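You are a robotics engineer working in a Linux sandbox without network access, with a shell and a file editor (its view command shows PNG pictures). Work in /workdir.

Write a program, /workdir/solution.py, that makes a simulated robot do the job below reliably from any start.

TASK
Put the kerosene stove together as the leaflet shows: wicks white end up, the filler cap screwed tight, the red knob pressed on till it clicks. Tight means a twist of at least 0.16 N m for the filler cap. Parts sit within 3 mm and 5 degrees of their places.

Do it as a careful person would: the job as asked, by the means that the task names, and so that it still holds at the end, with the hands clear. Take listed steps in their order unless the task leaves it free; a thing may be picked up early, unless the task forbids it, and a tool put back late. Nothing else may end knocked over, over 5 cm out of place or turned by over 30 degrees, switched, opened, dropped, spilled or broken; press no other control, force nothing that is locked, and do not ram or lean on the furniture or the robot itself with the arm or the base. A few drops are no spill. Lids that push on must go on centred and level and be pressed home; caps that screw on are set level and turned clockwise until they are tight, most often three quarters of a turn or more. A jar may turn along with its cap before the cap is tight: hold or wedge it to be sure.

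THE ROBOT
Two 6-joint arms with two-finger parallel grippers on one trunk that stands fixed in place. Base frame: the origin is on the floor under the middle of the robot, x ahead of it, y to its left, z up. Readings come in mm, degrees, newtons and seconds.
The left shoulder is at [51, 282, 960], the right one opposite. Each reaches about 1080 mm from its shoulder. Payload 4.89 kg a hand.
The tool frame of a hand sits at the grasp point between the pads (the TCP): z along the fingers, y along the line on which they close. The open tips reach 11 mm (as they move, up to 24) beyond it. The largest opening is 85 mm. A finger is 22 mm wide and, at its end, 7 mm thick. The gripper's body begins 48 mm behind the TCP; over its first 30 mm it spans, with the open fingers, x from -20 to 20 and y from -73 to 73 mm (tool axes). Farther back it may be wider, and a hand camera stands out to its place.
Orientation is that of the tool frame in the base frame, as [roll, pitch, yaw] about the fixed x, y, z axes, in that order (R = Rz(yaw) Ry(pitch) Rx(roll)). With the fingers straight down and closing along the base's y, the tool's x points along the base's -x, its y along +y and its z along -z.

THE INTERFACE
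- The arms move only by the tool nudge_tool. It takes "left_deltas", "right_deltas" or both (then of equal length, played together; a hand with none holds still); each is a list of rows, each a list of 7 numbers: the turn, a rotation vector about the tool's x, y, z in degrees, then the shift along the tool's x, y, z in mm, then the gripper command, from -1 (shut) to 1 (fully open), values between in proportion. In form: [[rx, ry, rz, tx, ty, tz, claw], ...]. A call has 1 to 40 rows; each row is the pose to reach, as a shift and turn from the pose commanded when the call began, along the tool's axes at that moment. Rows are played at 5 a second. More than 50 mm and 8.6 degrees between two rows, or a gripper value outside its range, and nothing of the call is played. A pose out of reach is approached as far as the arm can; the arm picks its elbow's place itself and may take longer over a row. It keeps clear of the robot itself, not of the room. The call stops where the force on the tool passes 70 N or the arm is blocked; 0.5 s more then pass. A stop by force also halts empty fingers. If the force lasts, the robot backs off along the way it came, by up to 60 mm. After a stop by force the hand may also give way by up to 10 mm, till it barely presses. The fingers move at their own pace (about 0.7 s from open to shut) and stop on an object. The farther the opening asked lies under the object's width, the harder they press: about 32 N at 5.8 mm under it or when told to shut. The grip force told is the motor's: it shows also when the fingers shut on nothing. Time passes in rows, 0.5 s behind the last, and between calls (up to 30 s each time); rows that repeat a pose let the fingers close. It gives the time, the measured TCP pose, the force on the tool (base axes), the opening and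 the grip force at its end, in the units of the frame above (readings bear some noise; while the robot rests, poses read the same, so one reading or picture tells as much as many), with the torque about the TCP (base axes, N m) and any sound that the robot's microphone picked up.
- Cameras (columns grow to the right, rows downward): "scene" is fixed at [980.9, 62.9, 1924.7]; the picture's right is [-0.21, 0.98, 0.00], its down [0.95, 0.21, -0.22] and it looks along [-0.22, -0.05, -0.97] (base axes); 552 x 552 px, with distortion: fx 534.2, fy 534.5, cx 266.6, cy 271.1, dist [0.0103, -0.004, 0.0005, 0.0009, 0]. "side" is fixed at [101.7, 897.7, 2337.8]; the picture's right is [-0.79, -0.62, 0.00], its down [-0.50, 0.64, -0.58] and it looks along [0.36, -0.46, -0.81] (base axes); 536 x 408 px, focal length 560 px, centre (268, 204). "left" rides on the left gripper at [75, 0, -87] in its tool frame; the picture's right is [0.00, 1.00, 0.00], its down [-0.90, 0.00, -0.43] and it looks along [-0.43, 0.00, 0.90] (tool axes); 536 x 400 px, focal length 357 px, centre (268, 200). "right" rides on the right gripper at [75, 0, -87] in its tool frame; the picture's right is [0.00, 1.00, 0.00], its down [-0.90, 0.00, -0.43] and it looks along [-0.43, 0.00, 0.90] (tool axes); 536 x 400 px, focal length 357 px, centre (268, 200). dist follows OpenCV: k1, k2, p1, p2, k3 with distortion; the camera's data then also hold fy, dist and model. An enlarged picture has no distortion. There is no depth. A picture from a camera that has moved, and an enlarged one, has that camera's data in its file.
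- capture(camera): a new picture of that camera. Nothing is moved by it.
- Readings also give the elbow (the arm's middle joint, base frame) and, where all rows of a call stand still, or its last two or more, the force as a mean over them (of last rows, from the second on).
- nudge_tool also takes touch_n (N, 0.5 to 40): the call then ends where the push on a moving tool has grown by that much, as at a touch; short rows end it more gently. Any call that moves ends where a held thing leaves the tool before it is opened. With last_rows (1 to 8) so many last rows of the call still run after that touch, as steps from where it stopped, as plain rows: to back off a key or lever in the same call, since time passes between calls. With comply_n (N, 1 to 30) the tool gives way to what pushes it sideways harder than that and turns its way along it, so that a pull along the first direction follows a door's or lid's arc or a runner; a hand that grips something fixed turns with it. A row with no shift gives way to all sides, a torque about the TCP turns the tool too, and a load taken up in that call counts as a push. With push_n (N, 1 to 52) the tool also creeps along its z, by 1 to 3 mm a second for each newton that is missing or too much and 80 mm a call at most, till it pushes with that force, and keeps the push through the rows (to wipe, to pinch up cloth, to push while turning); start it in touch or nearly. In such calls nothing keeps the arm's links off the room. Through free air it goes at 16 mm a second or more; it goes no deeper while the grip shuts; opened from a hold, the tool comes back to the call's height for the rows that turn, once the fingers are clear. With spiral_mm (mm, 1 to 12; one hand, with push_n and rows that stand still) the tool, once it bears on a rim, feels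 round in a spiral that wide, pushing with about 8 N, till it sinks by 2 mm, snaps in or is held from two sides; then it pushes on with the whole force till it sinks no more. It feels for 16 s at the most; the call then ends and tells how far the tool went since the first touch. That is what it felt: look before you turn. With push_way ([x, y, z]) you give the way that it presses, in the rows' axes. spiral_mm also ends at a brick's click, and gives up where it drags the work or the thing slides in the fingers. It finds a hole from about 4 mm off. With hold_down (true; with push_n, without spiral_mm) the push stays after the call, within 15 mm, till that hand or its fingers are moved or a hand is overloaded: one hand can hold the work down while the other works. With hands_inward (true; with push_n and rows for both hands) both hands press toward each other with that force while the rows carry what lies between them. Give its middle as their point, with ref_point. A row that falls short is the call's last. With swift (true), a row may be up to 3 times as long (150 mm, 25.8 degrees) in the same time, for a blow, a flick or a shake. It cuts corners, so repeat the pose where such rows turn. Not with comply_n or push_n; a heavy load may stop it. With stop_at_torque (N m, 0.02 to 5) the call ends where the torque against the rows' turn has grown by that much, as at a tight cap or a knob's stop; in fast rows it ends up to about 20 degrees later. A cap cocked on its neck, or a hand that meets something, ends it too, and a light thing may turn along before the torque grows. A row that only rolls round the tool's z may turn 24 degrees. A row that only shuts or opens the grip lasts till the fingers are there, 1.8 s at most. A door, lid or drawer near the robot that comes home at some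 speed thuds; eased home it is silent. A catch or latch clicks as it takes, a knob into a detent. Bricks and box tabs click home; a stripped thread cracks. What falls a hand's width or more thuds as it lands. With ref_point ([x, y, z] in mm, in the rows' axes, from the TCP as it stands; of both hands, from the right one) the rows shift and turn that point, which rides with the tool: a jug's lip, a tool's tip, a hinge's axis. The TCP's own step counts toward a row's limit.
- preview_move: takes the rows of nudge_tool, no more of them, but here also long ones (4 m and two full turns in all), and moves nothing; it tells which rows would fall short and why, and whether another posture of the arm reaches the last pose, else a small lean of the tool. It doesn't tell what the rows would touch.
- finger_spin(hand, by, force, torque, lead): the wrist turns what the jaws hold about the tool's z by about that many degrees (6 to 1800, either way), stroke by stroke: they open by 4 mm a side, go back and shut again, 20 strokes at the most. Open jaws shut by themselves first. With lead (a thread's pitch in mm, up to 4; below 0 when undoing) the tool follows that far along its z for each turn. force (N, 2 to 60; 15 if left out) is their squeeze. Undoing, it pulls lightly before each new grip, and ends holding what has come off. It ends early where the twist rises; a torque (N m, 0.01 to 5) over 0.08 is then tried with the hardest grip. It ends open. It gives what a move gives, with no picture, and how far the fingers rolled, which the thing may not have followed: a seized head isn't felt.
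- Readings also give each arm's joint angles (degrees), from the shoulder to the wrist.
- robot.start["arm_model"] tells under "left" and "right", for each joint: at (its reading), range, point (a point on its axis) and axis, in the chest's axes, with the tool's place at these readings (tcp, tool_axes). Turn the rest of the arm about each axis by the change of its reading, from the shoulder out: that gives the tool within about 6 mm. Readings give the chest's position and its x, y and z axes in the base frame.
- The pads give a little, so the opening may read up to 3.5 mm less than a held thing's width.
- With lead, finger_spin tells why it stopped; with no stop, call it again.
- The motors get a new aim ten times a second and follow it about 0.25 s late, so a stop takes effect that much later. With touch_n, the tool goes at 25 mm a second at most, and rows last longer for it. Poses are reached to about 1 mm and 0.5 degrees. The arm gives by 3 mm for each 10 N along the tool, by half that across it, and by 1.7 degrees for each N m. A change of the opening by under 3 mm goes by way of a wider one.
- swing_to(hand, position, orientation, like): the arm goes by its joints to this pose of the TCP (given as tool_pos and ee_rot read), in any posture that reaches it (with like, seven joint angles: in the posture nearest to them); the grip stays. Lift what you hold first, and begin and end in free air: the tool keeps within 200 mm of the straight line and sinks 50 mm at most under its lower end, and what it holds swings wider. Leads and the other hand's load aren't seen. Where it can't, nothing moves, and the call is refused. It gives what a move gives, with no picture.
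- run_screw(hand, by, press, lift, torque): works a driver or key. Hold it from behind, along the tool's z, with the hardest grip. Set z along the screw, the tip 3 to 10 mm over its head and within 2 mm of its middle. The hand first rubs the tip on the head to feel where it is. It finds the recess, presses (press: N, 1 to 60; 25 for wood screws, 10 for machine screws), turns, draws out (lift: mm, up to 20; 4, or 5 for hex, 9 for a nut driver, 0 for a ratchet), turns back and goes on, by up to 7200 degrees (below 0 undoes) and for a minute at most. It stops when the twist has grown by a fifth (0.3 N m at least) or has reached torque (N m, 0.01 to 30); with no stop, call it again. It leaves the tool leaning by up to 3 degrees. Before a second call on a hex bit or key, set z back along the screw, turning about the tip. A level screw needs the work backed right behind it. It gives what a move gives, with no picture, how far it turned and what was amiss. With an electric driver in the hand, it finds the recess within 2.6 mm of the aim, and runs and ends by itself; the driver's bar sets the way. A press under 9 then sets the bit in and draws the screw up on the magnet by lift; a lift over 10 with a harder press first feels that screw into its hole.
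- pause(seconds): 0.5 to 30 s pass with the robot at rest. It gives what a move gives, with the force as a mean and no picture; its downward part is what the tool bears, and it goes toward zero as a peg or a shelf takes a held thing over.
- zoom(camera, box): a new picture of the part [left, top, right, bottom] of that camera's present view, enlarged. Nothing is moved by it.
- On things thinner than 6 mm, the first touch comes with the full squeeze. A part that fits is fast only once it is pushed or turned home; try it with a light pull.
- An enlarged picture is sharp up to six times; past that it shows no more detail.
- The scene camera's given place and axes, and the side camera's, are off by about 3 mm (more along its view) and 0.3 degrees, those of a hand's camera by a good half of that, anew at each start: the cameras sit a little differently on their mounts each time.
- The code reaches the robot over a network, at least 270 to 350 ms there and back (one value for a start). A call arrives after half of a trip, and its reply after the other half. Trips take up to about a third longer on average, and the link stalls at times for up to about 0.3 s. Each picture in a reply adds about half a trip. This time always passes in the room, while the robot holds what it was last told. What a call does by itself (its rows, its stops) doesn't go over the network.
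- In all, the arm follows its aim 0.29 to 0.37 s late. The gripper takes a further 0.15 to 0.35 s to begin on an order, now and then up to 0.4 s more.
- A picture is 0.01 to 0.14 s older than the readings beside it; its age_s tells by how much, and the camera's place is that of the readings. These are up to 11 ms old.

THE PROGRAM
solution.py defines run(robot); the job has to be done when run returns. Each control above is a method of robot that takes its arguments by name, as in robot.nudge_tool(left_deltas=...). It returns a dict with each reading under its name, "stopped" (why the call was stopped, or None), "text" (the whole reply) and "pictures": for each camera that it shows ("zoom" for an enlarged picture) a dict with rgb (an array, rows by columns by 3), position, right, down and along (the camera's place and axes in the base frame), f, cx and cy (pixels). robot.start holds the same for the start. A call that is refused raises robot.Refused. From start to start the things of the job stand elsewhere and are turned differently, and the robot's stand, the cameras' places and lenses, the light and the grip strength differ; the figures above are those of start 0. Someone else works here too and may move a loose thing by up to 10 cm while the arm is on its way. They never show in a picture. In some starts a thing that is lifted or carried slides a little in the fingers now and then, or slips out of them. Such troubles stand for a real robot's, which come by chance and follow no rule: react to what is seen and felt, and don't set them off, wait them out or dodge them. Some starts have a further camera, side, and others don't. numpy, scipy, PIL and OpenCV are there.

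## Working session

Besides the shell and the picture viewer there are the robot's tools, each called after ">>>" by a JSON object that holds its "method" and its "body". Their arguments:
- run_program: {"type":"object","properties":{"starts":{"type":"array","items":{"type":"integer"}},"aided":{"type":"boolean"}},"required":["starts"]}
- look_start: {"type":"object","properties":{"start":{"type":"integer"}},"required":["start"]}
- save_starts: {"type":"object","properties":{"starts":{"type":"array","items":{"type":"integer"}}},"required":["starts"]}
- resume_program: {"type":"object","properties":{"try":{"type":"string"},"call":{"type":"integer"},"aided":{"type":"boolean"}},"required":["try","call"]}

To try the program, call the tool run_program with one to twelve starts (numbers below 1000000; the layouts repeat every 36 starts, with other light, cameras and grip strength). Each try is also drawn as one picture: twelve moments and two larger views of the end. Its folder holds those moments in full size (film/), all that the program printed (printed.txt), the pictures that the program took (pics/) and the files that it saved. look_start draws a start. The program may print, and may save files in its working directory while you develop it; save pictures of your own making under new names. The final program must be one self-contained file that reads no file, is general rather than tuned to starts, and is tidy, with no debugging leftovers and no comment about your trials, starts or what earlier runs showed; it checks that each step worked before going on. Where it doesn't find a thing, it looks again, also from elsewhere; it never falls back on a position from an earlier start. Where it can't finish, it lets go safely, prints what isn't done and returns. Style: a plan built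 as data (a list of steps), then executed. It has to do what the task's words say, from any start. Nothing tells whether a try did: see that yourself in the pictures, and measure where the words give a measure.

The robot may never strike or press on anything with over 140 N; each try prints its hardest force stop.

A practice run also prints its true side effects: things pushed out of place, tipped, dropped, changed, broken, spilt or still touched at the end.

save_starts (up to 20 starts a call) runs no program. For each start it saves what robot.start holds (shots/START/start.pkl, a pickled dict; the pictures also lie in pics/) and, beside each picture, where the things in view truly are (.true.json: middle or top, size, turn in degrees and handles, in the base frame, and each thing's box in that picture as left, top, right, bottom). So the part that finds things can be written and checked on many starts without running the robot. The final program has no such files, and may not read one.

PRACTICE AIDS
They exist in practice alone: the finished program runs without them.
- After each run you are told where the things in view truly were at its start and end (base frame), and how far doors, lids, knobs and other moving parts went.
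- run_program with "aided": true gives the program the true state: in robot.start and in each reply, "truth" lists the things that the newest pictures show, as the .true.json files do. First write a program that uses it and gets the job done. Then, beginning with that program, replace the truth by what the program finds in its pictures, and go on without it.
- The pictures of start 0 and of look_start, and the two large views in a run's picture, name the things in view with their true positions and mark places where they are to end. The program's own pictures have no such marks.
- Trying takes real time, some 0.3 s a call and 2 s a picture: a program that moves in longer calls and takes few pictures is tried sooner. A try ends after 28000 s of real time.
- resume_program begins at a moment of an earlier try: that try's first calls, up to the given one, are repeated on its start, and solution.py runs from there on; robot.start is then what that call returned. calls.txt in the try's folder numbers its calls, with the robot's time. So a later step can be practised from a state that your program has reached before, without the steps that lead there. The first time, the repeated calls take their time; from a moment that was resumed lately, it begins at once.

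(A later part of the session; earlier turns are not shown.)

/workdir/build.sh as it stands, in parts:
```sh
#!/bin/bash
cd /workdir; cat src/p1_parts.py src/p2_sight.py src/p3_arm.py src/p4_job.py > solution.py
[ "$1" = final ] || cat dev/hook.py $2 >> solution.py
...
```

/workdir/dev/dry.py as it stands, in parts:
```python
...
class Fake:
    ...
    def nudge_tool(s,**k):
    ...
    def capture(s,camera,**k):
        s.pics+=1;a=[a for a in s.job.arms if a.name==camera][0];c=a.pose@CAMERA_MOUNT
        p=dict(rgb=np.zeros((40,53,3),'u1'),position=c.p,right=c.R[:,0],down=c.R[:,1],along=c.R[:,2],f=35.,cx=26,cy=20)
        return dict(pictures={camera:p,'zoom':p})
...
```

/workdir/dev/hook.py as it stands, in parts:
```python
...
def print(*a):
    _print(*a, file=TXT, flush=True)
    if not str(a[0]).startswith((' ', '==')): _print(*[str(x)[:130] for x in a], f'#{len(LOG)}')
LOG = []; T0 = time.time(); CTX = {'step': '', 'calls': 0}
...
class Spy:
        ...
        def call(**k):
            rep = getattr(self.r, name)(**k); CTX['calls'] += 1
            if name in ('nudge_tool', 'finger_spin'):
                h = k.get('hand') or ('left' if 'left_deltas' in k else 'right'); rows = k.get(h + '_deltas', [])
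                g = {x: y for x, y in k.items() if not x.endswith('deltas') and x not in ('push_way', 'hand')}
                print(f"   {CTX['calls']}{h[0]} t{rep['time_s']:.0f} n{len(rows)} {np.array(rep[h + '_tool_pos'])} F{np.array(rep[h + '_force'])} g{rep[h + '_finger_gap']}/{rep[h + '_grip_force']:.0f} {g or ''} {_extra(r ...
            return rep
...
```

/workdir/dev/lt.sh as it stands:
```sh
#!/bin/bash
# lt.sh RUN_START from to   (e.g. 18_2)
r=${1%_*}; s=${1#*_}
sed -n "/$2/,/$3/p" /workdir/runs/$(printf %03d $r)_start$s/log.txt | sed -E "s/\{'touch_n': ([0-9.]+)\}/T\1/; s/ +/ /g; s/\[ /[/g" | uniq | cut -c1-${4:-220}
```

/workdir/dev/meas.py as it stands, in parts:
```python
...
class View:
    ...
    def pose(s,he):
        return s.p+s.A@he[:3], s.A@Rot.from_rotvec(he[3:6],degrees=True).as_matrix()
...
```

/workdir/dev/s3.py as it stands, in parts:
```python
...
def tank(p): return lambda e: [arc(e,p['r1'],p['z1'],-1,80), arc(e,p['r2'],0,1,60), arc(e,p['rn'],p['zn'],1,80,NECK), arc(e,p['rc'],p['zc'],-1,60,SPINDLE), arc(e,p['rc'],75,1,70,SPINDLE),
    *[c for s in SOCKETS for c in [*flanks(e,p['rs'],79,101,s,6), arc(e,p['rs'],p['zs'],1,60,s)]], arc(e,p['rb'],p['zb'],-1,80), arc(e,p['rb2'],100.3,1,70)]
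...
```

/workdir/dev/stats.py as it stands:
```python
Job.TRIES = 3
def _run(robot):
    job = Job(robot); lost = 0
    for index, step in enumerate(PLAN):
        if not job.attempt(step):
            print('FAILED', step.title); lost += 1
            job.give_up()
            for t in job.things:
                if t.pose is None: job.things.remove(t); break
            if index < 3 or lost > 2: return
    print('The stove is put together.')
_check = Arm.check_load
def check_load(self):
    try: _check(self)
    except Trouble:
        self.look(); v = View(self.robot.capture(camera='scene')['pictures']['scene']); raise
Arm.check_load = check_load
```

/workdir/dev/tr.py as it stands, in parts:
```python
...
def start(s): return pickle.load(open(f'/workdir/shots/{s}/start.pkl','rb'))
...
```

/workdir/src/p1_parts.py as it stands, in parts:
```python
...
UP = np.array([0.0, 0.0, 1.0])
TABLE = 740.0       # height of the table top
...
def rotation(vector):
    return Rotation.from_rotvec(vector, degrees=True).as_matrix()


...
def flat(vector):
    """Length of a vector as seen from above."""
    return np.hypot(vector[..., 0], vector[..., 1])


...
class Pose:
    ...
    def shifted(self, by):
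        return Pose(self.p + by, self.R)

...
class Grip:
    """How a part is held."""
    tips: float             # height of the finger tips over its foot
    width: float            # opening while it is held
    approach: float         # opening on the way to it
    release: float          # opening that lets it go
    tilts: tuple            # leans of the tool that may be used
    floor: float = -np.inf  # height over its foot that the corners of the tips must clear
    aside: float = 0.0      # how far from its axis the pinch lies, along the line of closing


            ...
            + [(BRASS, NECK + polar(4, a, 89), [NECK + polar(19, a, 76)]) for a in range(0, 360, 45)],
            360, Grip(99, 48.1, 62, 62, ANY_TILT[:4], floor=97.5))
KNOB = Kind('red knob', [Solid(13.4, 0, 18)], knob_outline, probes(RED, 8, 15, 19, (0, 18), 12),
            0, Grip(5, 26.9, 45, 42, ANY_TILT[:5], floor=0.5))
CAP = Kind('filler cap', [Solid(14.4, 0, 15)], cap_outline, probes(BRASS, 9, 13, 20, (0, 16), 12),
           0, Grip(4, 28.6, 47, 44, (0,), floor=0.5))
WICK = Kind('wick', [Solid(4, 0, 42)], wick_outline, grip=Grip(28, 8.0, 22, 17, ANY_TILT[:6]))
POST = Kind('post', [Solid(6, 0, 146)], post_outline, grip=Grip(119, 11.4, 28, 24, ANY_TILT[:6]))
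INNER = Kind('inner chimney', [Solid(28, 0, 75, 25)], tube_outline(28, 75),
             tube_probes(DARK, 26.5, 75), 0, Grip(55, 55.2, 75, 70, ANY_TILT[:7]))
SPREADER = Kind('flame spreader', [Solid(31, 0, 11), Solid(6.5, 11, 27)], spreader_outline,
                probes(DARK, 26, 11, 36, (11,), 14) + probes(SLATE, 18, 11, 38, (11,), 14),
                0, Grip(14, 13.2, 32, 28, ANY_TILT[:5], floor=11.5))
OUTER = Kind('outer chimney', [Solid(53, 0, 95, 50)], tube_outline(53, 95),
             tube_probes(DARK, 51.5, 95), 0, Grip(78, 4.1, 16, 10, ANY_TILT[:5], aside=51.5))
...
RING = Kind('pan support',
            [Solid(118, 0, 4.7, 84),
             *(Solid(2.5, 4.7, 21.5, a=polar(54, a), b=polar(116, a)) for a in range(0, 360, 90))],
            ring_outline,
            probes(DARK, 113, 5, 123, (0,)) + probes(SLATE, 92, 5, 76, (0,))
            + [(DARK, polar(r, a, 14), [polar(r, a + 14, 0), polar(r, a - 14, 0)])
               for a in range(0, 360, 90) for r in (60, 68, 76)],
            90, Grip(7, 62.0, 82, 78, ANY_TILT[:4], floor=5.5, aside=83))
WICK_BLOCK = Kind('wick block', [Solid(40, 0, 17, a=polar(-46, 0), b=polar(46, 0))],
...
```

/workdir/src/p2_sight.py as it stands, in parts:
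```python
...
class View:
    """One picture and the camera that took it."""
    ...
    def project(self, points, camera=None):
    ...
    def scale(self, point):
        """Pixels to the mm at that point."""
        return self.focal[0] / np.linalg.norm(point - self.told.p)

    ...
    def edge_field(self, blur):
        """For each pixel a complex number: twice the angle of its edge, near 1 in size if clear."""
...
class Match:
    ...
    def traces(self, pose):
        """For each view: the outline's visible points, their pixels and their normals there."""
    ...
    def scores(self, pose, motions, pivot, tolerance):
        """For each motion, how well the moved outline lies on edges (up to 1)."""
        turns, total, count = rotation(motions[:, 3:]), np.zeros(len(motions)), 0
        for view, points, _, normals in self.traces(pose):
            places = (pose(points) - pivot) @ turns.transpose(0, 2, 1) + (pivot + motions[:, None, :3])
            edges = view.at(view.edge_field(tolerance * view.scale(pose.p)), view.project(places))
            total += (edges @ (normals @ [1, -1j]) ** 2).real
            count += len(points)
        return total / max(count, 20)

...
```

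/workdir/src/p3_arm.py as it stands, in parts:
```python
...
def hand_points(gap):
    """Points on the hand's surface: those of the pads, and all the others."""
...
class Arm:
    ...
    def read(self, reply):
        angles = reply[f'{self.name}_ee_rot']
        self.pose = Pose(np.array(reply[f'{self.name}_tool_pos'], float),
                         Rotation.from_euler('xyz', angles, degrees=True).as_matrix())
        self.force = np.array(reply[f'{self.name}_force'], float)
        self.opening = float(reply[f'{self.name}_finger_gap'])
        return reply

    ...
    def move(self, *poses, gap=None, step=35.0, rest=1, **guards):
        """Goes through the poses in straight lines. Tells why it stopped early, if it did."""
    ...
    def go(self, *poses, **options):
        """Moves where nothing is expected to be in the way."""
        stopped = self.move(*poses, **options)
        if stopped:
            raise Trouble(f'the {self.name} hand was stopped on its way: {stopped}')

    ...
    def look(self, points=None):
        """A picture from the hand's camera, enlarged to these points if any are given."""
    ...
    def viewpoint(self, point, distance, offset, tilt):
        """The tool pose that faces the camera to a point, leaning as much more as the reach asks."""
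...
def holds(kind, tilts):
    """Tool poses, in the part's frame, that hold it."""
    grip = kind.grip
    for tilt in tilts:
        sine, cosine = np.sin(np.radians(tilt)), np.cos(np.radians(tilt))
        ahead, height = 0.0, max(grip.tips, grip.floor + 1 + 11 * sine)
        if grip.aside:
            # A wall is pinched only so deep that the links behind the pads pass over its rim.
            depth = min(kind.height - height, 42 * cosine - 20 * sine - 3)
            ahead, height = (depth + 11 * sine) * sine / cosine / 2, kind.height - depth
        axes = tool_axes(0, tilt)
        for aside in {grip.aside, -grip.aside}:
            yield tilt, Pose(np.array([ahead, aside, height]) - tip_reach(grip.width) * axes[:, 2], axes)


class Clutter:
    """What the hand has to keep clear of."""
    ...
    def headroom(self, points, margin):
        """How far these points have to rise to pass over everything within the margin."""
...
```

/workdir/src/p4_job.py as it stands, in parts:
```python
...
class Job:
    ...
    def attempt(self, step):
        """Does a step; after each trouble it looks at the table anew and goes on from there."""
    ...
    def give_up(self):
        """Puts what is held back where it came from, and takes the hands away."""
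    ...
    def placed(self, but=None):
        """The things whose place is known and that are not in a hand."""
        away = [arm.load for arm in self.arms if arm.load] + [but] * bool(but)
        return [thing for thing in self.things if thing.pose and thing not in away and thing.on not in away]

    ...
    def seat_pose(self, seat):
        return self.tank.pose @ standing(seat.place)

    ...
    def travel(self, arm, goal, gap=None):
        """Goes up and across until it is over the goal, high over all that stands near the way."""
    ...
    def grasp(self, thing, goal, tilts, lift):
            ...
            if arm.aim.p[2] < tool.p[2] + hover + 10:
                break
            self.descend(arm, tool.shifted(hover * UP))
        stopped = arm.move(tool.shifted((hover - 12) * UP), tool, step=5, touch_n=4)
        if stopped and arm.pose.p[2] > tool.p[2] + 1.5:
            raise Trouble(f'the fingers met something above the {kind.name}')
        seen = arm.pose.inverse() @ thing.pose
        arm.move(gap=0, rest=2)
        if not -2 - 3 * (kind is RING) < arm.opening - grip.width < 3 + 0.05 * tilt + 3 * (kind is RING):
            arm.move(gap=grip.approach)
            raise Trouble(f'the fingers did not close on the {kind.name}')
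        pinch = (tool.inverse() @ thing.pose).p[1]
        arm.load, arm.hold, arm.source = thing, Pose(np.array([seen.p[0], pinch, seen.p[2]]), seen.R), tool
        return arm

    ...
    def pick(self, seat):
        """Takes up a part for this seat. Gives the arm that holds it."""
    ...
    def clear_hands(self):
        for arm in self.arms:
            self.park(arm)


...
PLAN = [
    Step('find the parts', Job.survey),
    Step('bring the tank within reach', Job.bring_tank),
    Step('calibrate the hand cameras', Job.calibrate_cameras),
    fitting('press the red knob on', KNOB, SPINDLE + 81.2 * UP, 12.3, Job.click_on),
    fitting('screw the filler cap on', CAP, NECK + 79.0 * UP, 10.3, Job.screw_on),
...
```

View /tmp/v.png

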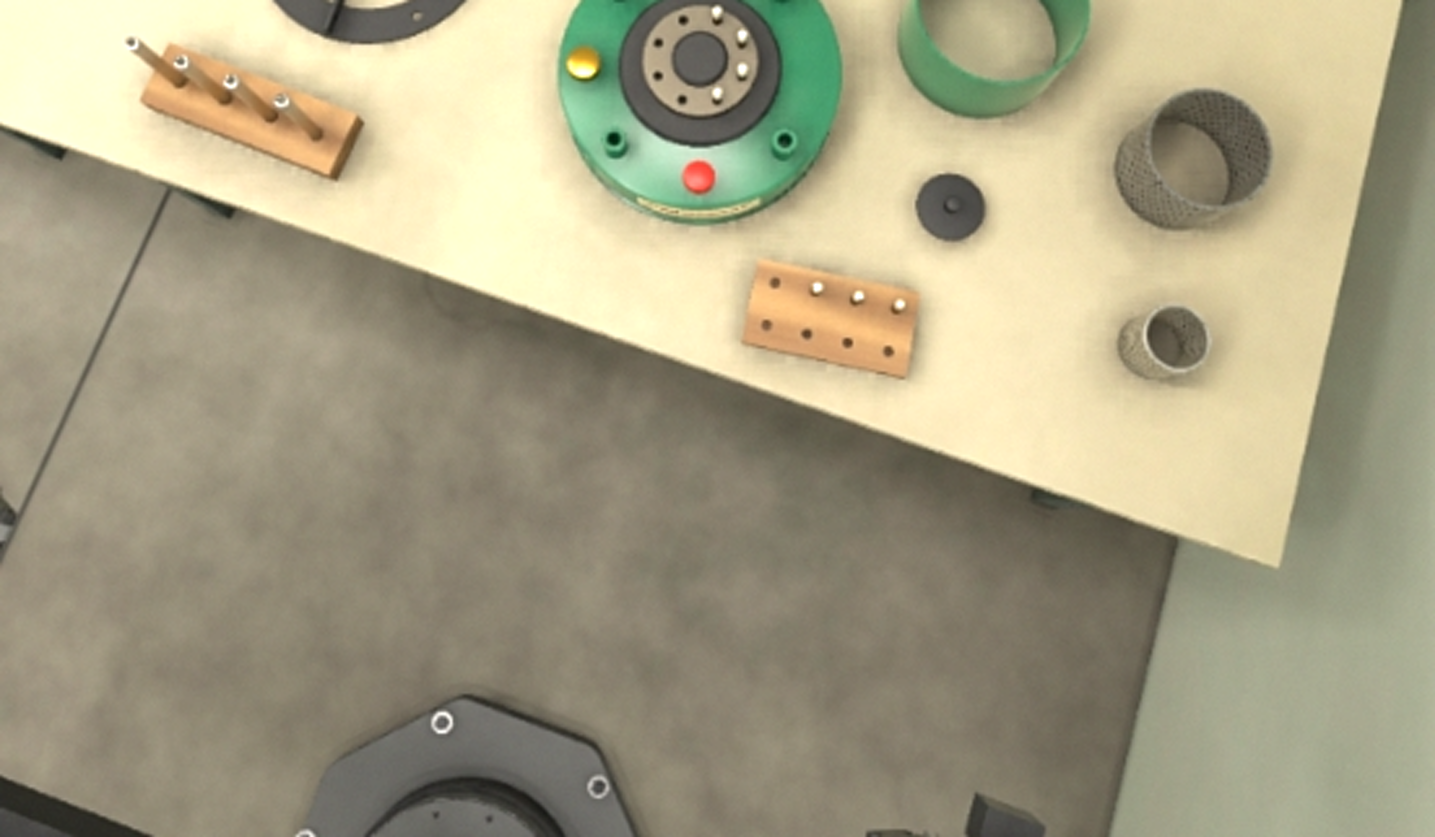

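```bash
cd /workdir && dev/lt.sh 19_7 "== screw the" "== bring" 175 | grep -v "see tank" | head -52; echo; dev/lt.sh 19_5 "== screw the" "== bring" 175 | grep -v "see " | grep -E "spin|twist|T3|HELD|not go" | head -30
```

```text
== screw the filler cap on (237s real, call 58)
 59r t155 n19 [396.8 -331.6 1036.8] F[-0.3 0.3 0.3] g42.6/0 
 60l t160 n19 [676.7 178.3 917.9] F[0.1 0.2 -0.1] g47.3/0 
 see filler cap [21] 0.96/52 [675.2 178.6 740.0 lean 0.0 yaw 0.0]
 62l t167 n25 [674.6 178.6 801. ] F[-0.4 -0.4 1.1] g47.3/0 T4 
 see filler cap [22] 0.81/52 [675.2 179.1 740.0 lean 0.0 yaw 0.0]
 64l t170 n9 [675.8 178.1 767.1] F[-0.6 0. 0.2] g47.3/0 T4 
 65l t172 n2 [675.7 178.3 767. ] F[1.1 -1.2 0.1] g28.5/32 
 GRASP filler cap left head 0 tilt 0 gap 28.5 hold [0.7 0. 27.1]
 66l t174 n6 [675.3 178.2 798.6] F[-0.2 0.4 0.1] g28.5/32 
 67l t177 n5 [674.9 177. 933.8] F[0.3 -0.1 0. ] g28.5/32 
 68l t179 n9 [840.1 191.3 930.1] F[0.7 -0.4 -0.7] g28.5/32 
 69r t183 n13 [690.3 -146.6 1090.3] F[1.2 -0.4 -0.3] g85.0/0 
 71l t188 n14 [840.2 186.9 868.4] F[-0.7 0.1 -1.1] g28.5/32 T4 
 see filler cap [24, 25] 0.80/46 [839.8 186.3 841.7 lean 1.1 yaw 52.2]
 HELD filler cap True slid [0. 0.1 -0.5] turn [-0.7 0.6 0. ] 
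 74l t191 n2 [841.1 188.1 868.2] F[0. -0.5 0. ] g28.5/32 
 75l t192 n2 [841.2 188.8 868.3] F[0.2 -0.4 -0.7] g28.5/32 
 76l t194 n2 [838.7 188.9 867.2] F[-0.5 -0.1 -0.6] g28.5/31 
 77l t197 n21 [839.6 188.3 855.2] F[-1.2 0.1 -0.5] g28.5/32 T3.0 TOUCH@11
 78l t199 n5 [839.7 188. 868.7] F[0.7 -0.4 0.6] g28.5/32 
 see filler cap [26, 27] 0.79/47 [839.6 187.6 841.8 lean 1.3 yaw 52.2]
 HELD filler cap True slid [-0. -0.1 -0. ] turn [-0.9 0.5 0. ] 
 81l t202 n2 [840.5 188.5 868.3] F[0.3 0.5 -0.4] g28.5/32 
 82l t203 n2 [839.6 188.3 867.4] F[-0.2 -0.1 -0.5] g28.5/32 
 83l t204 n2 [840.4 188.4 867.3] F[-0.3 0.4 -0.1] g28.5/31 
 84l t207 n21 [839.4 188.5 856.3] F[0.4 -0.6 -0.5] g28.5/32 T3.0 TOUCH@10
 85l t209 n4 [839.3 188.5 867.8] F[0.2 -0.5 -0.9] g28.5/31 
 see filler cap [28, 29] 0.70/46 [839.5 187.3 841.1 lean 1.9 yaw 52.2]
 see filler cap [28, 29] 0.74/47 [839.0 187.2 841.6 lean 2.8 yaw 52.3]
 HELD filler cap True slid [0.3 -0.3 -0.5] turn [-2.5 1.1 0. ] 
 88l t212 n2 [839.5 188.6 867.2] F[0.1 0.4 -0.4] g28.5/32 
 89l t214 n2 [839.8 189.5 867.6] F[0.7 0.1 -1. ] g28.5/31 
 90l t215 n2 [838.7 188.3 867.3] F[-0.8 1.1 -0.9] g28.5/32 
 91l t218 n21 [839.4 187.5 856.8] F[0.2 -0.7 0.8] g28.5/32 T3.0 TOUCH@10
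 92l t220 n4 [839. 187.5 868.1] F[0.3 -0.5 -0.1] g28.5/32 
 see filler cap [30, 31] 0.81/47 [840.6 186.5 841.7 lean 3.2 yaw 52.3]
 HELD filler cap True slid [-0.3 0.2 0.6] turn [2.2 -1.6 0. ] 
 95l t222 n2 [840.4 189.6 867.6] F[0.5 -1. -0.4] g28.5/31 
 96l t224 n2 [840.1 187.8 867.6] F[0.7 -0.3 -0.9] g28.5/31 
 97l t225 n2 [840.1 187.8 867.4] F[-0.1 -0.5 -1. ] g28.5/32 
 98l t228 n21 [840.3 188.6 856.3] F[-0.5 0. 0.8] g28.5/32 T3.0 TOUCH@10
 99l t230 n4 [840.2 189.8 868.3] F[0.5 0.4 0. ] g28.5/32 
 see filler cap [32, 33] 0.72/47 [840.4 188.7 841.5 lean 1.6 yaw 52.3]
 HELD filler cap True slid [0.2 0. -0.3] turn [-0. 0.1 -0. ] 
 102l t232 n2 [840.4 187.7 867.9] F[1. 0.6 -0.3] g28.5/32 
 103l t234 n2 [840.1 188.7 867.9] F[0.2 0.5 0.3] g28.5/32 
 104l t235 n2 [840.1 188.8 867.8] F[0.4 1.3 0.6] g28.5/32 
screw the filler cap on: the filler cap does not go onto its seat
 105l t237 n3 [841. 186.7 931.8] F[-0.7 0.1 -1.1] g28.5/32 
 106l t241 n17 [399.2 331.8 1039.6] F[0.3 0.5 -1.1] g28.5/31 
 107r t245 n13 [400.8 -330.2 1035.6] F[-0.9 0.8 -1. ] g85.0/0 

 HELD filler cap True slid [-0.3 -0.2 0.3] turn [-4.1 -1.6 0. ] BIG
 62l t163 n21 [809.1 195.5 857.4] F[0.2 -0.4 0.5] g28.9/39 T3.0 TOUCH@10
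 HELD filler cap True slid [0. -0. -0.2] turn [0. 0.3 -0. ] 
 69l t174 n21 [810.5 195.7 856.5] F[0.5 0.1 -0.3] g28.9/40 T3.0 TOUCH@11
 HELD filler cap True slid [0. -0. 0.1] turn [-0. -0.9 0.1] 
 76l t185 n22 [809.4 195.7 857.6] F[0.2 -0.9 0.6] g28.9/40 T3.0 TOUCH@12
 HELD filler cap True slid [-0.2 0.3 -0. ] turn [4.8 1.6 0.2] BIG
 HELD filler cap True slid [0.2 -0.3 -0.3] turn [-2.9 -0.4 -0. ] 
 88l t202 n22 [809.2 194.1 857.1] F[0.3 0.9 -0.2] g28.9/40 T3.0 TOUCH@11
 HELD filler cap True slid [-0.1 0.1 0.2] turn [-0.8 0.1 -0. ] 
screw the filler cap on: the filler cap does not go onto its seat
 HELD filler cap True slid [0.3 -0.1 -0.4] turn [0.1 0.3 -0. ] 
 108l t246 n21 [810.4 195.3 856.2] F[0.6 1.4 -1. ] g28.9/40 T3.0 TOUCH@10
 HELD filler cap True slid [-0.1 0.1 0.3] turn [0. -0.4 0. ] 
 115l t257 n21 [810.3 195. 854.3] F[0.4 0.2 0. ] g28.9/40 T3.0 TOUCH@12
 HELD filler cap True slid [0.1 0. -0. ] turn [0. -0.9 0.1] 
 122l t268 n21 [810.2 195.3 852.3] F[0.3 -0.5 1.1] g29.2/40 T3.0 TOUCH@13
 124l t359 n0 [811.1 194.8 848.2] F[-0.1 0.5 0.3] g43.8/0 {'by': 720, 'force': 20, 'torque': 0.25, 'lead': 1.5} fingers rolled: 369.0 | strokes: 5 | stopped: the twist at the 
```

```bash
cd /workdir && for s in 4 5 6 7 8 9 10 11 12 13 14 15; do echo -n "$s: "; dev/lt.sh 19_$s "== screw the" "== bring" 250 | grep -E "T3.0|rolled" | sed -E 's/^ [0-9]+[lr] t[0-9]+ n[0-9]+ \[[^ ]+ [^ ]+ ([^ ]+)\].*T3.0.*/\1/; s/.*n0 \[[^ ]+ [^ ]+ ([^ ]+)\].*rolled: ([0-9.]+).*/spin\2→\1/' | tr '\n' ' '; echo; done; python dev/lv.py 19_7 "[24,25,30,31]" 4 0.75
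```

```text
4: 851.9 spin720.0→848.8 spin347.0→848.3 
5: 857.4 856.5 857.6 857.1 856.2 854.3 852.3 spin720.0→848.6 spin369.0→848.2 
6: 851.2 spin720.0→847.6 spin365.0→845.9 
7: 855.2 856.3 856.8 856.3 856.7 856.6 856.6 856.8 856.1 856.5 856.8 856.9 
8: 851.1  76l t243 n0 [869.1 127.1 847. ] F[-0.2 0.1 0. ] g44.0/0 {'by': 720, 'force': 20, 'torque': 0.25, 'lead': 1.5} fingers rolled: 720.0 | strokes: 5 spin393.0→845.2 
9: 851.1 spin720.0→847.7 spin331.0→845.9 
10: 851.9 spin720.0→847.8 spin342.0→845.9 
11: 851.6 spin720.0→848.1 spin352.0→847.4 
12:  78l t187 n21 [796.3 125.5 852. ] F[1.2 -1.4 -2.1] g28.8/23 T3.0 TOUCH@12 spin720.0→851.6 spin404.0→849.5 
13: 850.5 spin720.0→846.6 spin324.0→844.3 
14: 855.7 852.1  86l t252 n0 [865.4 93.6 849. ] F[0. -0.3 -0.1] g43.0/0 {'by': 720, 'force': 20, 'torque': 0.25, 'lead': 1.5} fingers rolled: 720.0 | strokes: 6 spin383.0→847.6 
15: 853.6 spin720.0→849.6 spin325.0→848.4 
(300, 1608, 3)
```

View /tmp/v.png

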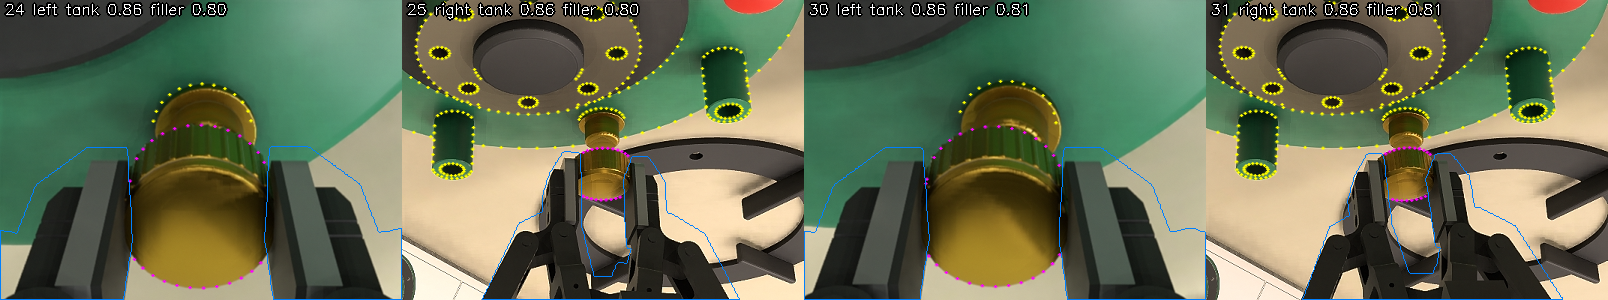

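```bash
cd /workdir && grep -h CAL runs/019_start{5,7,14,4}/log.txt | cut -c1-150; dev/lt.sh 19_7 "== calib" "== bring" 175 | grep "see tank" | head -24; python dev/lv.py 19_7 "[24,25]" 2 1.5
```

```text
  CAL left [-1.7  1.1  0.3] [-0.1  0.7 -1.5] [-0.19, 0.0, -0.03] [805.9 94.0 740.0 lean 0.0 yaw 178.1] scene [ 2.2 -0.2  0. ]
  CAL right [-0.5 -0.3 -1.4] [-0.7  0.4 -0.2] [-0.05, 0.02, -0.02] [805.7 94.1 740.0 lean 0.0 yaw 178.2] scene [ 2.2 -0.2  0. ]
  CAL left [1.9 0.2 0.7] [ 0.9 -1.   1.6] [-0.01, -0.23, 0.12] [882.6 119.3 740.0 lean 0.0 yaw 172.3] scene [0.5 0.9 0. ]
  CAL right [ 0.2  0.4 -1.6] [ 1.1 -0.8  0.2] [0.11, -0.0, 0.21] [826.3 88.3 740.0 lean 0.0 yaw 172.3] scene [0.5 0.9 0. ]
  CAL left [-1.2  1.1  0.4] [-1.5  1.3 -0.4] [-0.17, 0.31, 0.1] [929.9 47.1 740.0 lean 0.0 yaw 178.4] scene [-2.8  0.3  0. ]
  CAL right [-0.7 -0.2 -1.1] [ 1.3 -2.6 -2.6] [0.12, -0.22, -0.07] [897.2 -1.0 740.0 lean 0.0 yaw -161.5] scene [-2.8  0.3  0. ]
  CAL left [-1.5 -0.9  0.6] [-0.  -1.   2.1] [-0.07, 0.04, 0.0] [840.5 18.1 740.0 lean 0.0 yaw -152.3] scene [ 7.4 -3.5  0. ]
  CAL right [-0.2 -0.6 -1.2] [ 0.   0.2 -0.9] [0.02, -0.1, 0.02] [840.5 18.2 740.0 lean 0.0 yaw -152.1] scene [ 7.4 -3.5  0. ]
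 see tank [9] 0.92/543 [828.0 87.6 740.9 lean 0.2 yaw 172.5]
 see tank [10] 0.91/492 [826.7 86.7 740.8 lean 0.2 yaw 172.4]
 see tank [11] 0.91/459 [827.5 87.5 741.1 lean 0.2 yaw 172.4]
 see tank [12] 0.90/503 [827.7 89.2 740.7 lean 0.2 yaw 172.4]
 see tank [13] 0.88/497 [828.2 88.5 741.4 lean 0.2 yaw 172.4]
 see tank [9] 0.91/543 [826.3 88.3 740.0 lean 0.0 yaw 172.3]
 see tank [10] 0.91/492 [826.3 88.3 740.0 lean 0.0 yaw 172.3]
 see tank [11] 0.89/460 [826.3 88.3 740.0 lean 0.0 yaw 172.3]
 see tank [12] 0.90/503 [826.3 88.3 740.0 lean 0.0 yaw 172.3]
 see tank [13] 0.87/497 [826.3 88.3 740.0 lean 0.0 yaw 172.3]
 see tank [16] 0.76/472 [826.2 87.8 740.0 lean 0.0 yaw 172.2]
 see tank [17, 18] 0.75/168 [826.0 88.2 740.0 lean 0.0 yaw 172.2]
 see tank [19, 20] 0.72/152 [826.0 88.2 740.0 lean 0.0 yaw 172.2]
 see tank [21] 0.85/157 [826.3 87.7 740.0 lean 0.0 yaw 172.3]
 see tank [23] 0.89/525 [826.7 87.8 740.0 lean 0.0 yaw 172.3]
 see tank [24, 25] 0.86/322 [826.6 87.6 740.0 lean 0.0 yaw 172.3]
 see tank [26, 27] 0.86/322 [826.7 87.6 740.0 lean 0.0 yaw 172.3]
 see tank [28, 29] 0.85/322 [826.6 87.6 740.0 lean 0.0 yaw 172.3]
 see tank [30, 31] 0.86/322 [826.7 87.6 740.0 lean 0.0 yaw 172.3]
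 see tank [32, 33] 0.85/318 [826.7 87.6 740.0 lean 0.0 yaw 172.3]
 see tank [35] 0.90/524 [826.7 88.3 740.0 lean 0.0 yaw 172.3]
 see tank [36, 37] 0.86/320 [826.6 88.0 740.0 lean 0.0 yaw 172.3]
 see tank [38, 39] 0.85/320 [826.6 88.0 740.0 lean 0.0 yaw 172.3]
 see tank [40, 41] 0.85/320 [826.6 88.1 740.0 lean 0.0 yaw 172.2]
(600, 1608, 3)
```

View /tmp/v.png

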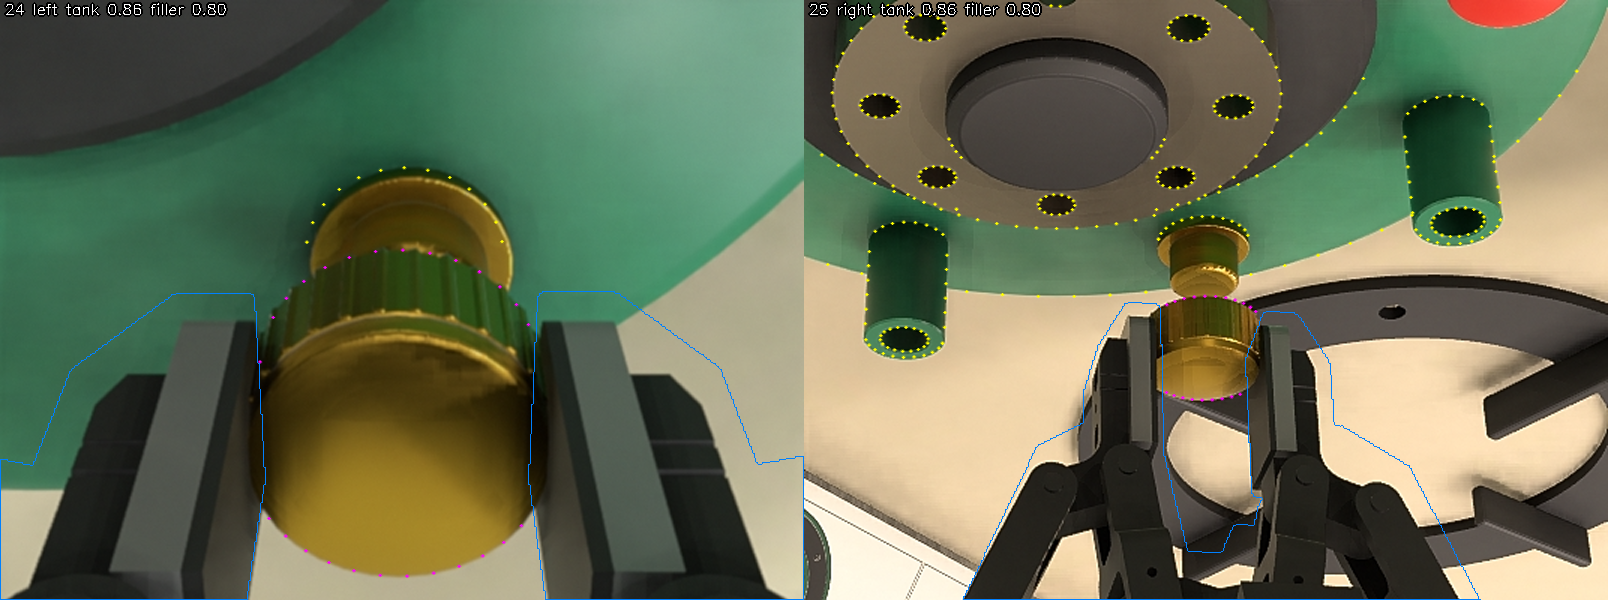

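```bash
cd /workdir && grep -B7 -m1 "did not close on the tank" runs/019_start14/log.txt | cut -c1-140; grep -h "GRASP tank" runs/019_start*/log.txt | cut -c1-90; for x in "7 pan support is not" "8 spreader is not" "8 tank is not" "10 cap is not" "14 block is not" "15 chimney is not" "15 out of reach"; do s=${x%% *}; p=${x#* }; echo "--- $x"; grep -B4 -A14 -m1 "$p" runs/019_start$s/log.txt | sed -E "s/ +/ /g; s/\[ /[/g" | awk 'NR<=5 || /survey/' | grep -v -E "survey (tank|wick block|heat)" | cut -c1-110 | head -10; done
```

```text
   92l t301 n2 [865.6  94.8 927.8] F[-0.9 -0.5 -0.2] g44.5/0  
   93l t306 n19 [ 400.9  330.9 1039.8] F[ 0.9 -0.6 -0.7] g44.5/0  
   94r t309 n10 [888.3  -1.3 892.8] F[0.5 0.7 0.1] g62.1/0  
   see tank [30] 0.86/345 [897.3 -0.9 740.0 lean 0.0 yaw -161.5]
   96r t312 n8 [891.5  -3.1 861.7] F[-0.5  0.   0.8] g62.1/0 {'touch_n': 4} 
   97r t315 n2 [890.   -1.8 873.7] F[-6.5  0.5 18.2] g0.0/13  
   98r t318 n1 [889.7  -1.6 873.1] F[0.  0.7 1.4] g62.4/0  
bring the tank within reach: the fingers did not close on the tank
  GRASP tank right head 12 tilt 0 gap 48.8 hold [  0.7   0.  118.4]
  GRASP tank left head -20 tilt 8 gap 48.7 hold [ 13.9  -0.  119.8]
  GRASP tank left head -20 tilt 8 gap 48.4 hold [ 13.6   0.  120.2]
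  GRASP tank left head -17 tilt 8 gap 48.8 hold [ 13.3   0.  119.9]
  GRASP tank right head 18 tilt 8 gap 49.0 hold [ 13.6   0.  120.8]
  GRASP tank left head -12 tilt 0 gap 48.0 hold [  1.4   0.  120.7]
  GRASP tank left head -12 tilt 15 gap 47.9 hold [ 27.   -0.  117.8]
  GRASP tank left head -18 tilt 0 gap 48.6 hold [ -1.8   0.  120.3]
  GRASP tank left head -12 tilt 0 gap 47.7 hold [  1.6   0.  120.6]
  GRASP tank left head -22 tilt 8 gap 48.9 hold [ 14.2   0.  121.2]
  GRASP tank left head -12 tilt 8 gap 47.9 hold [ 13.8  -0.  119.1]
  GRASP tank left head -8 tilt 0 gap 48.7 hold [  0.2   0.  121. ]
  GRASP tank left head -11 tilt 8 gap 47.9 hold [ 13.1   0.  119.3]
  GRASP tank left head -11 tilt 0 gap 48.5 hold [  0.7   0.  120.6]
--- 7 pan support is not
 554l t1208 n14 [861. 526.9 986.9] F[0.4 0. 0.3] g82.5/0 
 see pan support [176] 0.85/200 [892.1 452.8 740.0 lean 0.0 yaw 21.2]
 556l t1218 n39 [863.1 531.2 802.6] F[1. 0.7 -0.1] g82.5/0 {'touch_n': 4} 
 see pan support [177] 0.02/94 [885.6 464.7 740.0 lean 0.0 yaw 18.9]
lay the pan support on: the pan support is not where it was expected
 survey pan support 0.94 [881.0 388.9 740.0 lean 0.0 yaw 24.0]
 survey post block 0.81 [678.0 331.7 740.0 lean 0.0 yaw 84.0]
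 survey filler cap 0.85 [675.8 179.2 740.0 lean 0.0 yaw 0.0]
--- 8 spreader is not
 271r t694 n16 [678. -360.5 946.5] F[-0.2 -0.5 -0.5] g32.0/0 
 see flame spreader [91] 0.86/97 [679.6 -362.2 740.0 lean 0.0 yaw 0.0]
 273r t702 n28 [677. -361.4 814.4] F[0.8 0.2 -0.1] g32.0/0 {'touch_n': 4} 
 see flame spreader [92] 0.03/86 [692.0 -354.7 740.0 lean 0.0 yaw 0.0]
set the flame spreader on: the flame spreader is not where it was expected
 survey pan support 0.90 [878.9 441.7 740.0 lean 0.0 yaw 87.0]
 survey post block 0.77 [691.6 485.1 740.0 lean 0.0 yaw 87.0]
 survey flame spreader 0.94 [673.2 -260.7 740.0 lean 0.0 yaw 0.0]
 survey outer chimney 0.83 [984.2 -313.1 740.0 lean 0.0 yaw 0.0]
--- 8 tank is not
 427l t1052 n7 [872.5 358.6 1001.2] F[-0.1 -0.5 -4.5] g65.7/30 
 428l t1055 n14 [723.8 14.2 998.9] F[-0.3 0.3 -4. ] g65.7/29 
 429r t1059 n12 [662.1 -184.2 1091.1] F[-0.3 -0.2 -0.1] g84.8/0 
 see tank [145] 0.21/182 [805.3 51.4 740.0 lean 0.0 yaw -64.6]
lay the pan support on: the tank is not where it was expected
 survey post block 0.81 [691.7 485.6 740.0 lean 0.0 yaw 87.0]
 survey post block 0.80 [691.7 485.5 740.0 lean 0.0 yaw 87.0]
--- 10 cap is not
 see filler cap [18] 0.92/52 [659.8 6.3 740.0 lean 0.0 yaw 0.0]
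 see tank [18] 1.00/93 [835.7 -43.5 740.0 lean 0.0 yaw 172.2]
 52l t135 n25 [660.3 7.1 800.8] F[-0.5 -0.2 -0.8] g47.4/0 {'touch_n': 4} 
 see filler cap [19] 0.00/52 [664.3 0.3 740.0 lean 0.0 yaw 0.0]
screw the filler cap on: the filler cap is not where it was expected
 survey pan support 0.98 [885.0 258.9 740.0 lean 0.0 yaw 15.0]
 survey post block 0.72 [695.2 248.5 740.0 lean 0.0 yaw 90.0]
 survey filler cap 0.98 [702.2 81.1 740.0 lean 0.0 yaw 0.0]
 survey flame spreader 0.97 [821.2 -246.8 740.0 lean 0.0 yaw 0.0]
 survey outer chimney 0.83 [952.4 -499.2 740.0 lean 0.0 yaw 0.0]
--- 14 block is not
 SITS post True [-0.4 -0.4 -0.3] lean 0.1
== put post 2 in (1048s real, call 405)
 406l t1019 n17 [727.7 355.1 1004.4] F[0. -0.5 0.2] g28.0/0 
 see post block [134] 0.00/0 [730.9 366.8 740.0 lean 0.0 yaw 83.8]
put post 2 in: the post block is not where it was expected
 survey pan support 0.95 [951.2 346.5 740.0 lean 0.0 yaw 0.0]
 survey post block 0.93 [741.8 374.8 740.0 lean 0.0 yaw 87.0]
--- 15 chimney is not
 SITS flame spreader True [-1.5 0.3 -0.2] lean 1.3
== set the outer chimney on (853s real, call 325)
 326r t808 n18 [1108.5 -355.5 974. ] F[-0.8 0.3 0.4] g15.9/0 
 see outer chimney [107] 0.00/0 [1118.2 -318.3 740.0 lean 0.0 yaw 0.0]
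set the outer chimney on: the outer chimney is not where it was expected
 survey pan support 0.88 [894.4 411.1 740.0 lean 0.0 yaw 21.0]
 survey post block 0.85 [683.9 438.4 740.0 lean 0.0 yaw 87.0]
 survey outer chimney 0.90 [1130.2 -306.3 740.0 lean 0.0 yaw 0.0]
--- 15 out of reach
 see post [134, 135] 0.80/96 [699.6 14.0 815.1 lean 0.2 yaw 141.2]
 SITS post True [-0.3 0.4 -0.2] lean 0.2
== put post 2 in (1109s real, call 417)
 418l t1041 n15 [669.2 410.6 999.9] F[0.5 -0.3 0.1] g28.4/0 
put post 2 in: the left hand was stopped on its way: out of reach
 survey pan support 0.92 [894.7 411.0 740.0 lean 0.0 yaw 21.0]
 survey post block 0.85 [683.7 438.5 740.0 lean 0.0 yaw 87.0]
```

```bash
cd /workdir && free -g | head -2
python - <<'E'
def sub(f, a, b):
    s = open(f).read(); assert s.count(a) == 1, (f, a, s.count(a)); open(f, 'w').write(s.replace(a, b))
p1, p2, p3, p4 = 'src/p1_parts.py', 'src/p2_sight.py', 'src/p3_arm.py', 'src/p4_job.py'
sub(p2, """        turns, total, count = rotation(motions[:, 3:]), np.zeros(len(motions)), 0
        for view, points, _, normals in self.traces(pose):
            places = (pose(points) - pivot) @ turns.transpose(0, 2, 1) + (pivot + motions[:, None, :3])
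            edges = view.at(view.edge_field(tolerance * view.scale(pose.p)), view.project(places))
            total += (edges @ (normals @ [1, -1j]) ** 2).real
            count += len(points)
""", """        turns, total, count = rotation(motions[:, 3:]).transpose(0, 2, 1), np.zeros(len(motions)), 0
        for view, points, _, normals in self.traces(pose):
            edges = view.edge_field(tolerance * view.scale(pose.p))
            for some in (slice(k, k + 500) for k in range(0, len(motions), 500)):
                places = (pose(points) - pivot) @ turns[some] + (pivot + motions[some, None, :3])
                total[some] += (view.at(edges, view.project(places)) @ (normals @ [1, -1j]) ** 2).real
            count += len(points)
""")
sub(p1, "    aside: float = 0.0 ", "    ahead: float = 0.0      # how far the middle of the pads lies beyond its axis\n    aside: float = 0.0 ")
sub(p1, "floor=97.5)", "floor=97.5, ahead=6)")
sub(p1, "Grip(7, 62.0, 82, 78,", "Grip(7, 65.7, 85, 80,")
sub(p3, "ahead, height = 0.0, max(", "ahead, height = grip.ahead, max(")
sub(p4, "if not -2 - 3 * (kind is RING) < arm.opening - grip.width < 3 + 0.05 * tilt + 3 * (kind is RING):", "if not -2 < arm.opening - grip.width < 3 + 0.05 * tilt:")
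open('dev/drops.py', 'w').write('''
def _run(robot):
    job = Job(robot); rng = np.random.default_rng(int(abs(robot.start['left_tool_pos'][0]) * 10))
    for step in PLAN[:3]: job.attempt(step)
    seats = [s.arguments[0] for s in PLAN if s.arguments]
    order = [s for s in seats if s.kind is WICK] + [s for s in seats if s.kind is POST] + [s for s in seats if s.kind in (KNOB, CAP, SPREADER, INNER, OUTER)]
    for n, seat in enumerate(order):
        CTX['step'] = seat.kind.name
        try:
            arm = job.pick(seat); t = arm.load; src = t.pose.p.copy()
            goal = job.seat_pose(seat).p; way = (goal - src) * [1, 1, 0]; D = flat(way); u = way / D
            low = n % 2 == 0
            d = rng.uniform(0, max(flat(job.tank.pose.p - src) - 124 - seat.kind.radius - 30, 5)) if low else rng.uniform(0, D)
            h = (52 if seat.kind is WICK else 40) if low else 135
            if low and seat.kind not in (WICK, POST): h = 60
            top = arm.aim.shifted((TABLE + h - (arm.pose @ arm.hold).p[2]) * UP)
            if low:
                pts = np.vstack([*hand_points(20), arm.hold(t.kind.points())]); cl = Clutter(job.placed())
                top = top.shifted(max(0, max(cl.headroom(top.shifted(u * s)(pts), 6) - 9 for s in np.linspace(0, d + 20, 8))) * UP)
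            arm.go(top, step=30, rest=0)
            k = max(int(d / 20), 1); rows = [[0, 0, 0, *map(float, top.R.T @ u * min(d / k * (i + 1), d + 20)), -1.0 if i < k - 2 else (seat.kind.grip.width + 5) / 42.5 - 1] for i in range(k + 1)]
            rows += [rows[-1]] * 6
            rep = arm.read(robot.nudge_tool(**{arm.name + '_deltas': rows})); arm.aim = arm.pose; arm.load = None; arm.gap = arm.opening
            at = (arm.pose @ arm.hold).p; t.pose = None; job.things.remove(t)
            arm.move(gap=85, rest=2); robot.pause(seconds=2)
            spot = np.array([*(src + u * d)[:2], TABLE])
            job.travel(arm, arm.viewpoint(spot, 400, 0, 0)); v1 = job.look(arm)
            job.clear_hands()
            sv = View(robot.start['pictures']['scene']); c = np.clip(sv.project(spot), 90, 460).astype(int)
            rep = robot.zoom(camera='scene', box=[int(c[0] - 90), int(c[1] - 90), int(c[0] + 90), int(c[1] + 90)]); v2 = View(rep['pictures']['zoom'])
            LOG[v2.id].update(truth=rep.get('truth'), spot=spot, kind=seat.kind.name, err=job.scene_error, h=at[2] - TABLE, src=src)
            print('  DROP', seat.kind.name, v2.id, 'low' if low else 'high', spot, f'h {at[2]-TABLE:.0f} d {d:.0f}/{D:.0f}')
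        except (Trouble, robot.Refused) as e:
            print('trouble', e)
            try: job.give_up()
            except Exception as e: print(e)
    job.clear_hands(); View(robot.capture(camera='scene')['pictures']['scene'])
''')
E
./build.sh dev dev/drops.py
```

```text
               total        used        free      shared  buff/cache   available
Mem:               3           0           3           0           0           3
1560 solution.py
```

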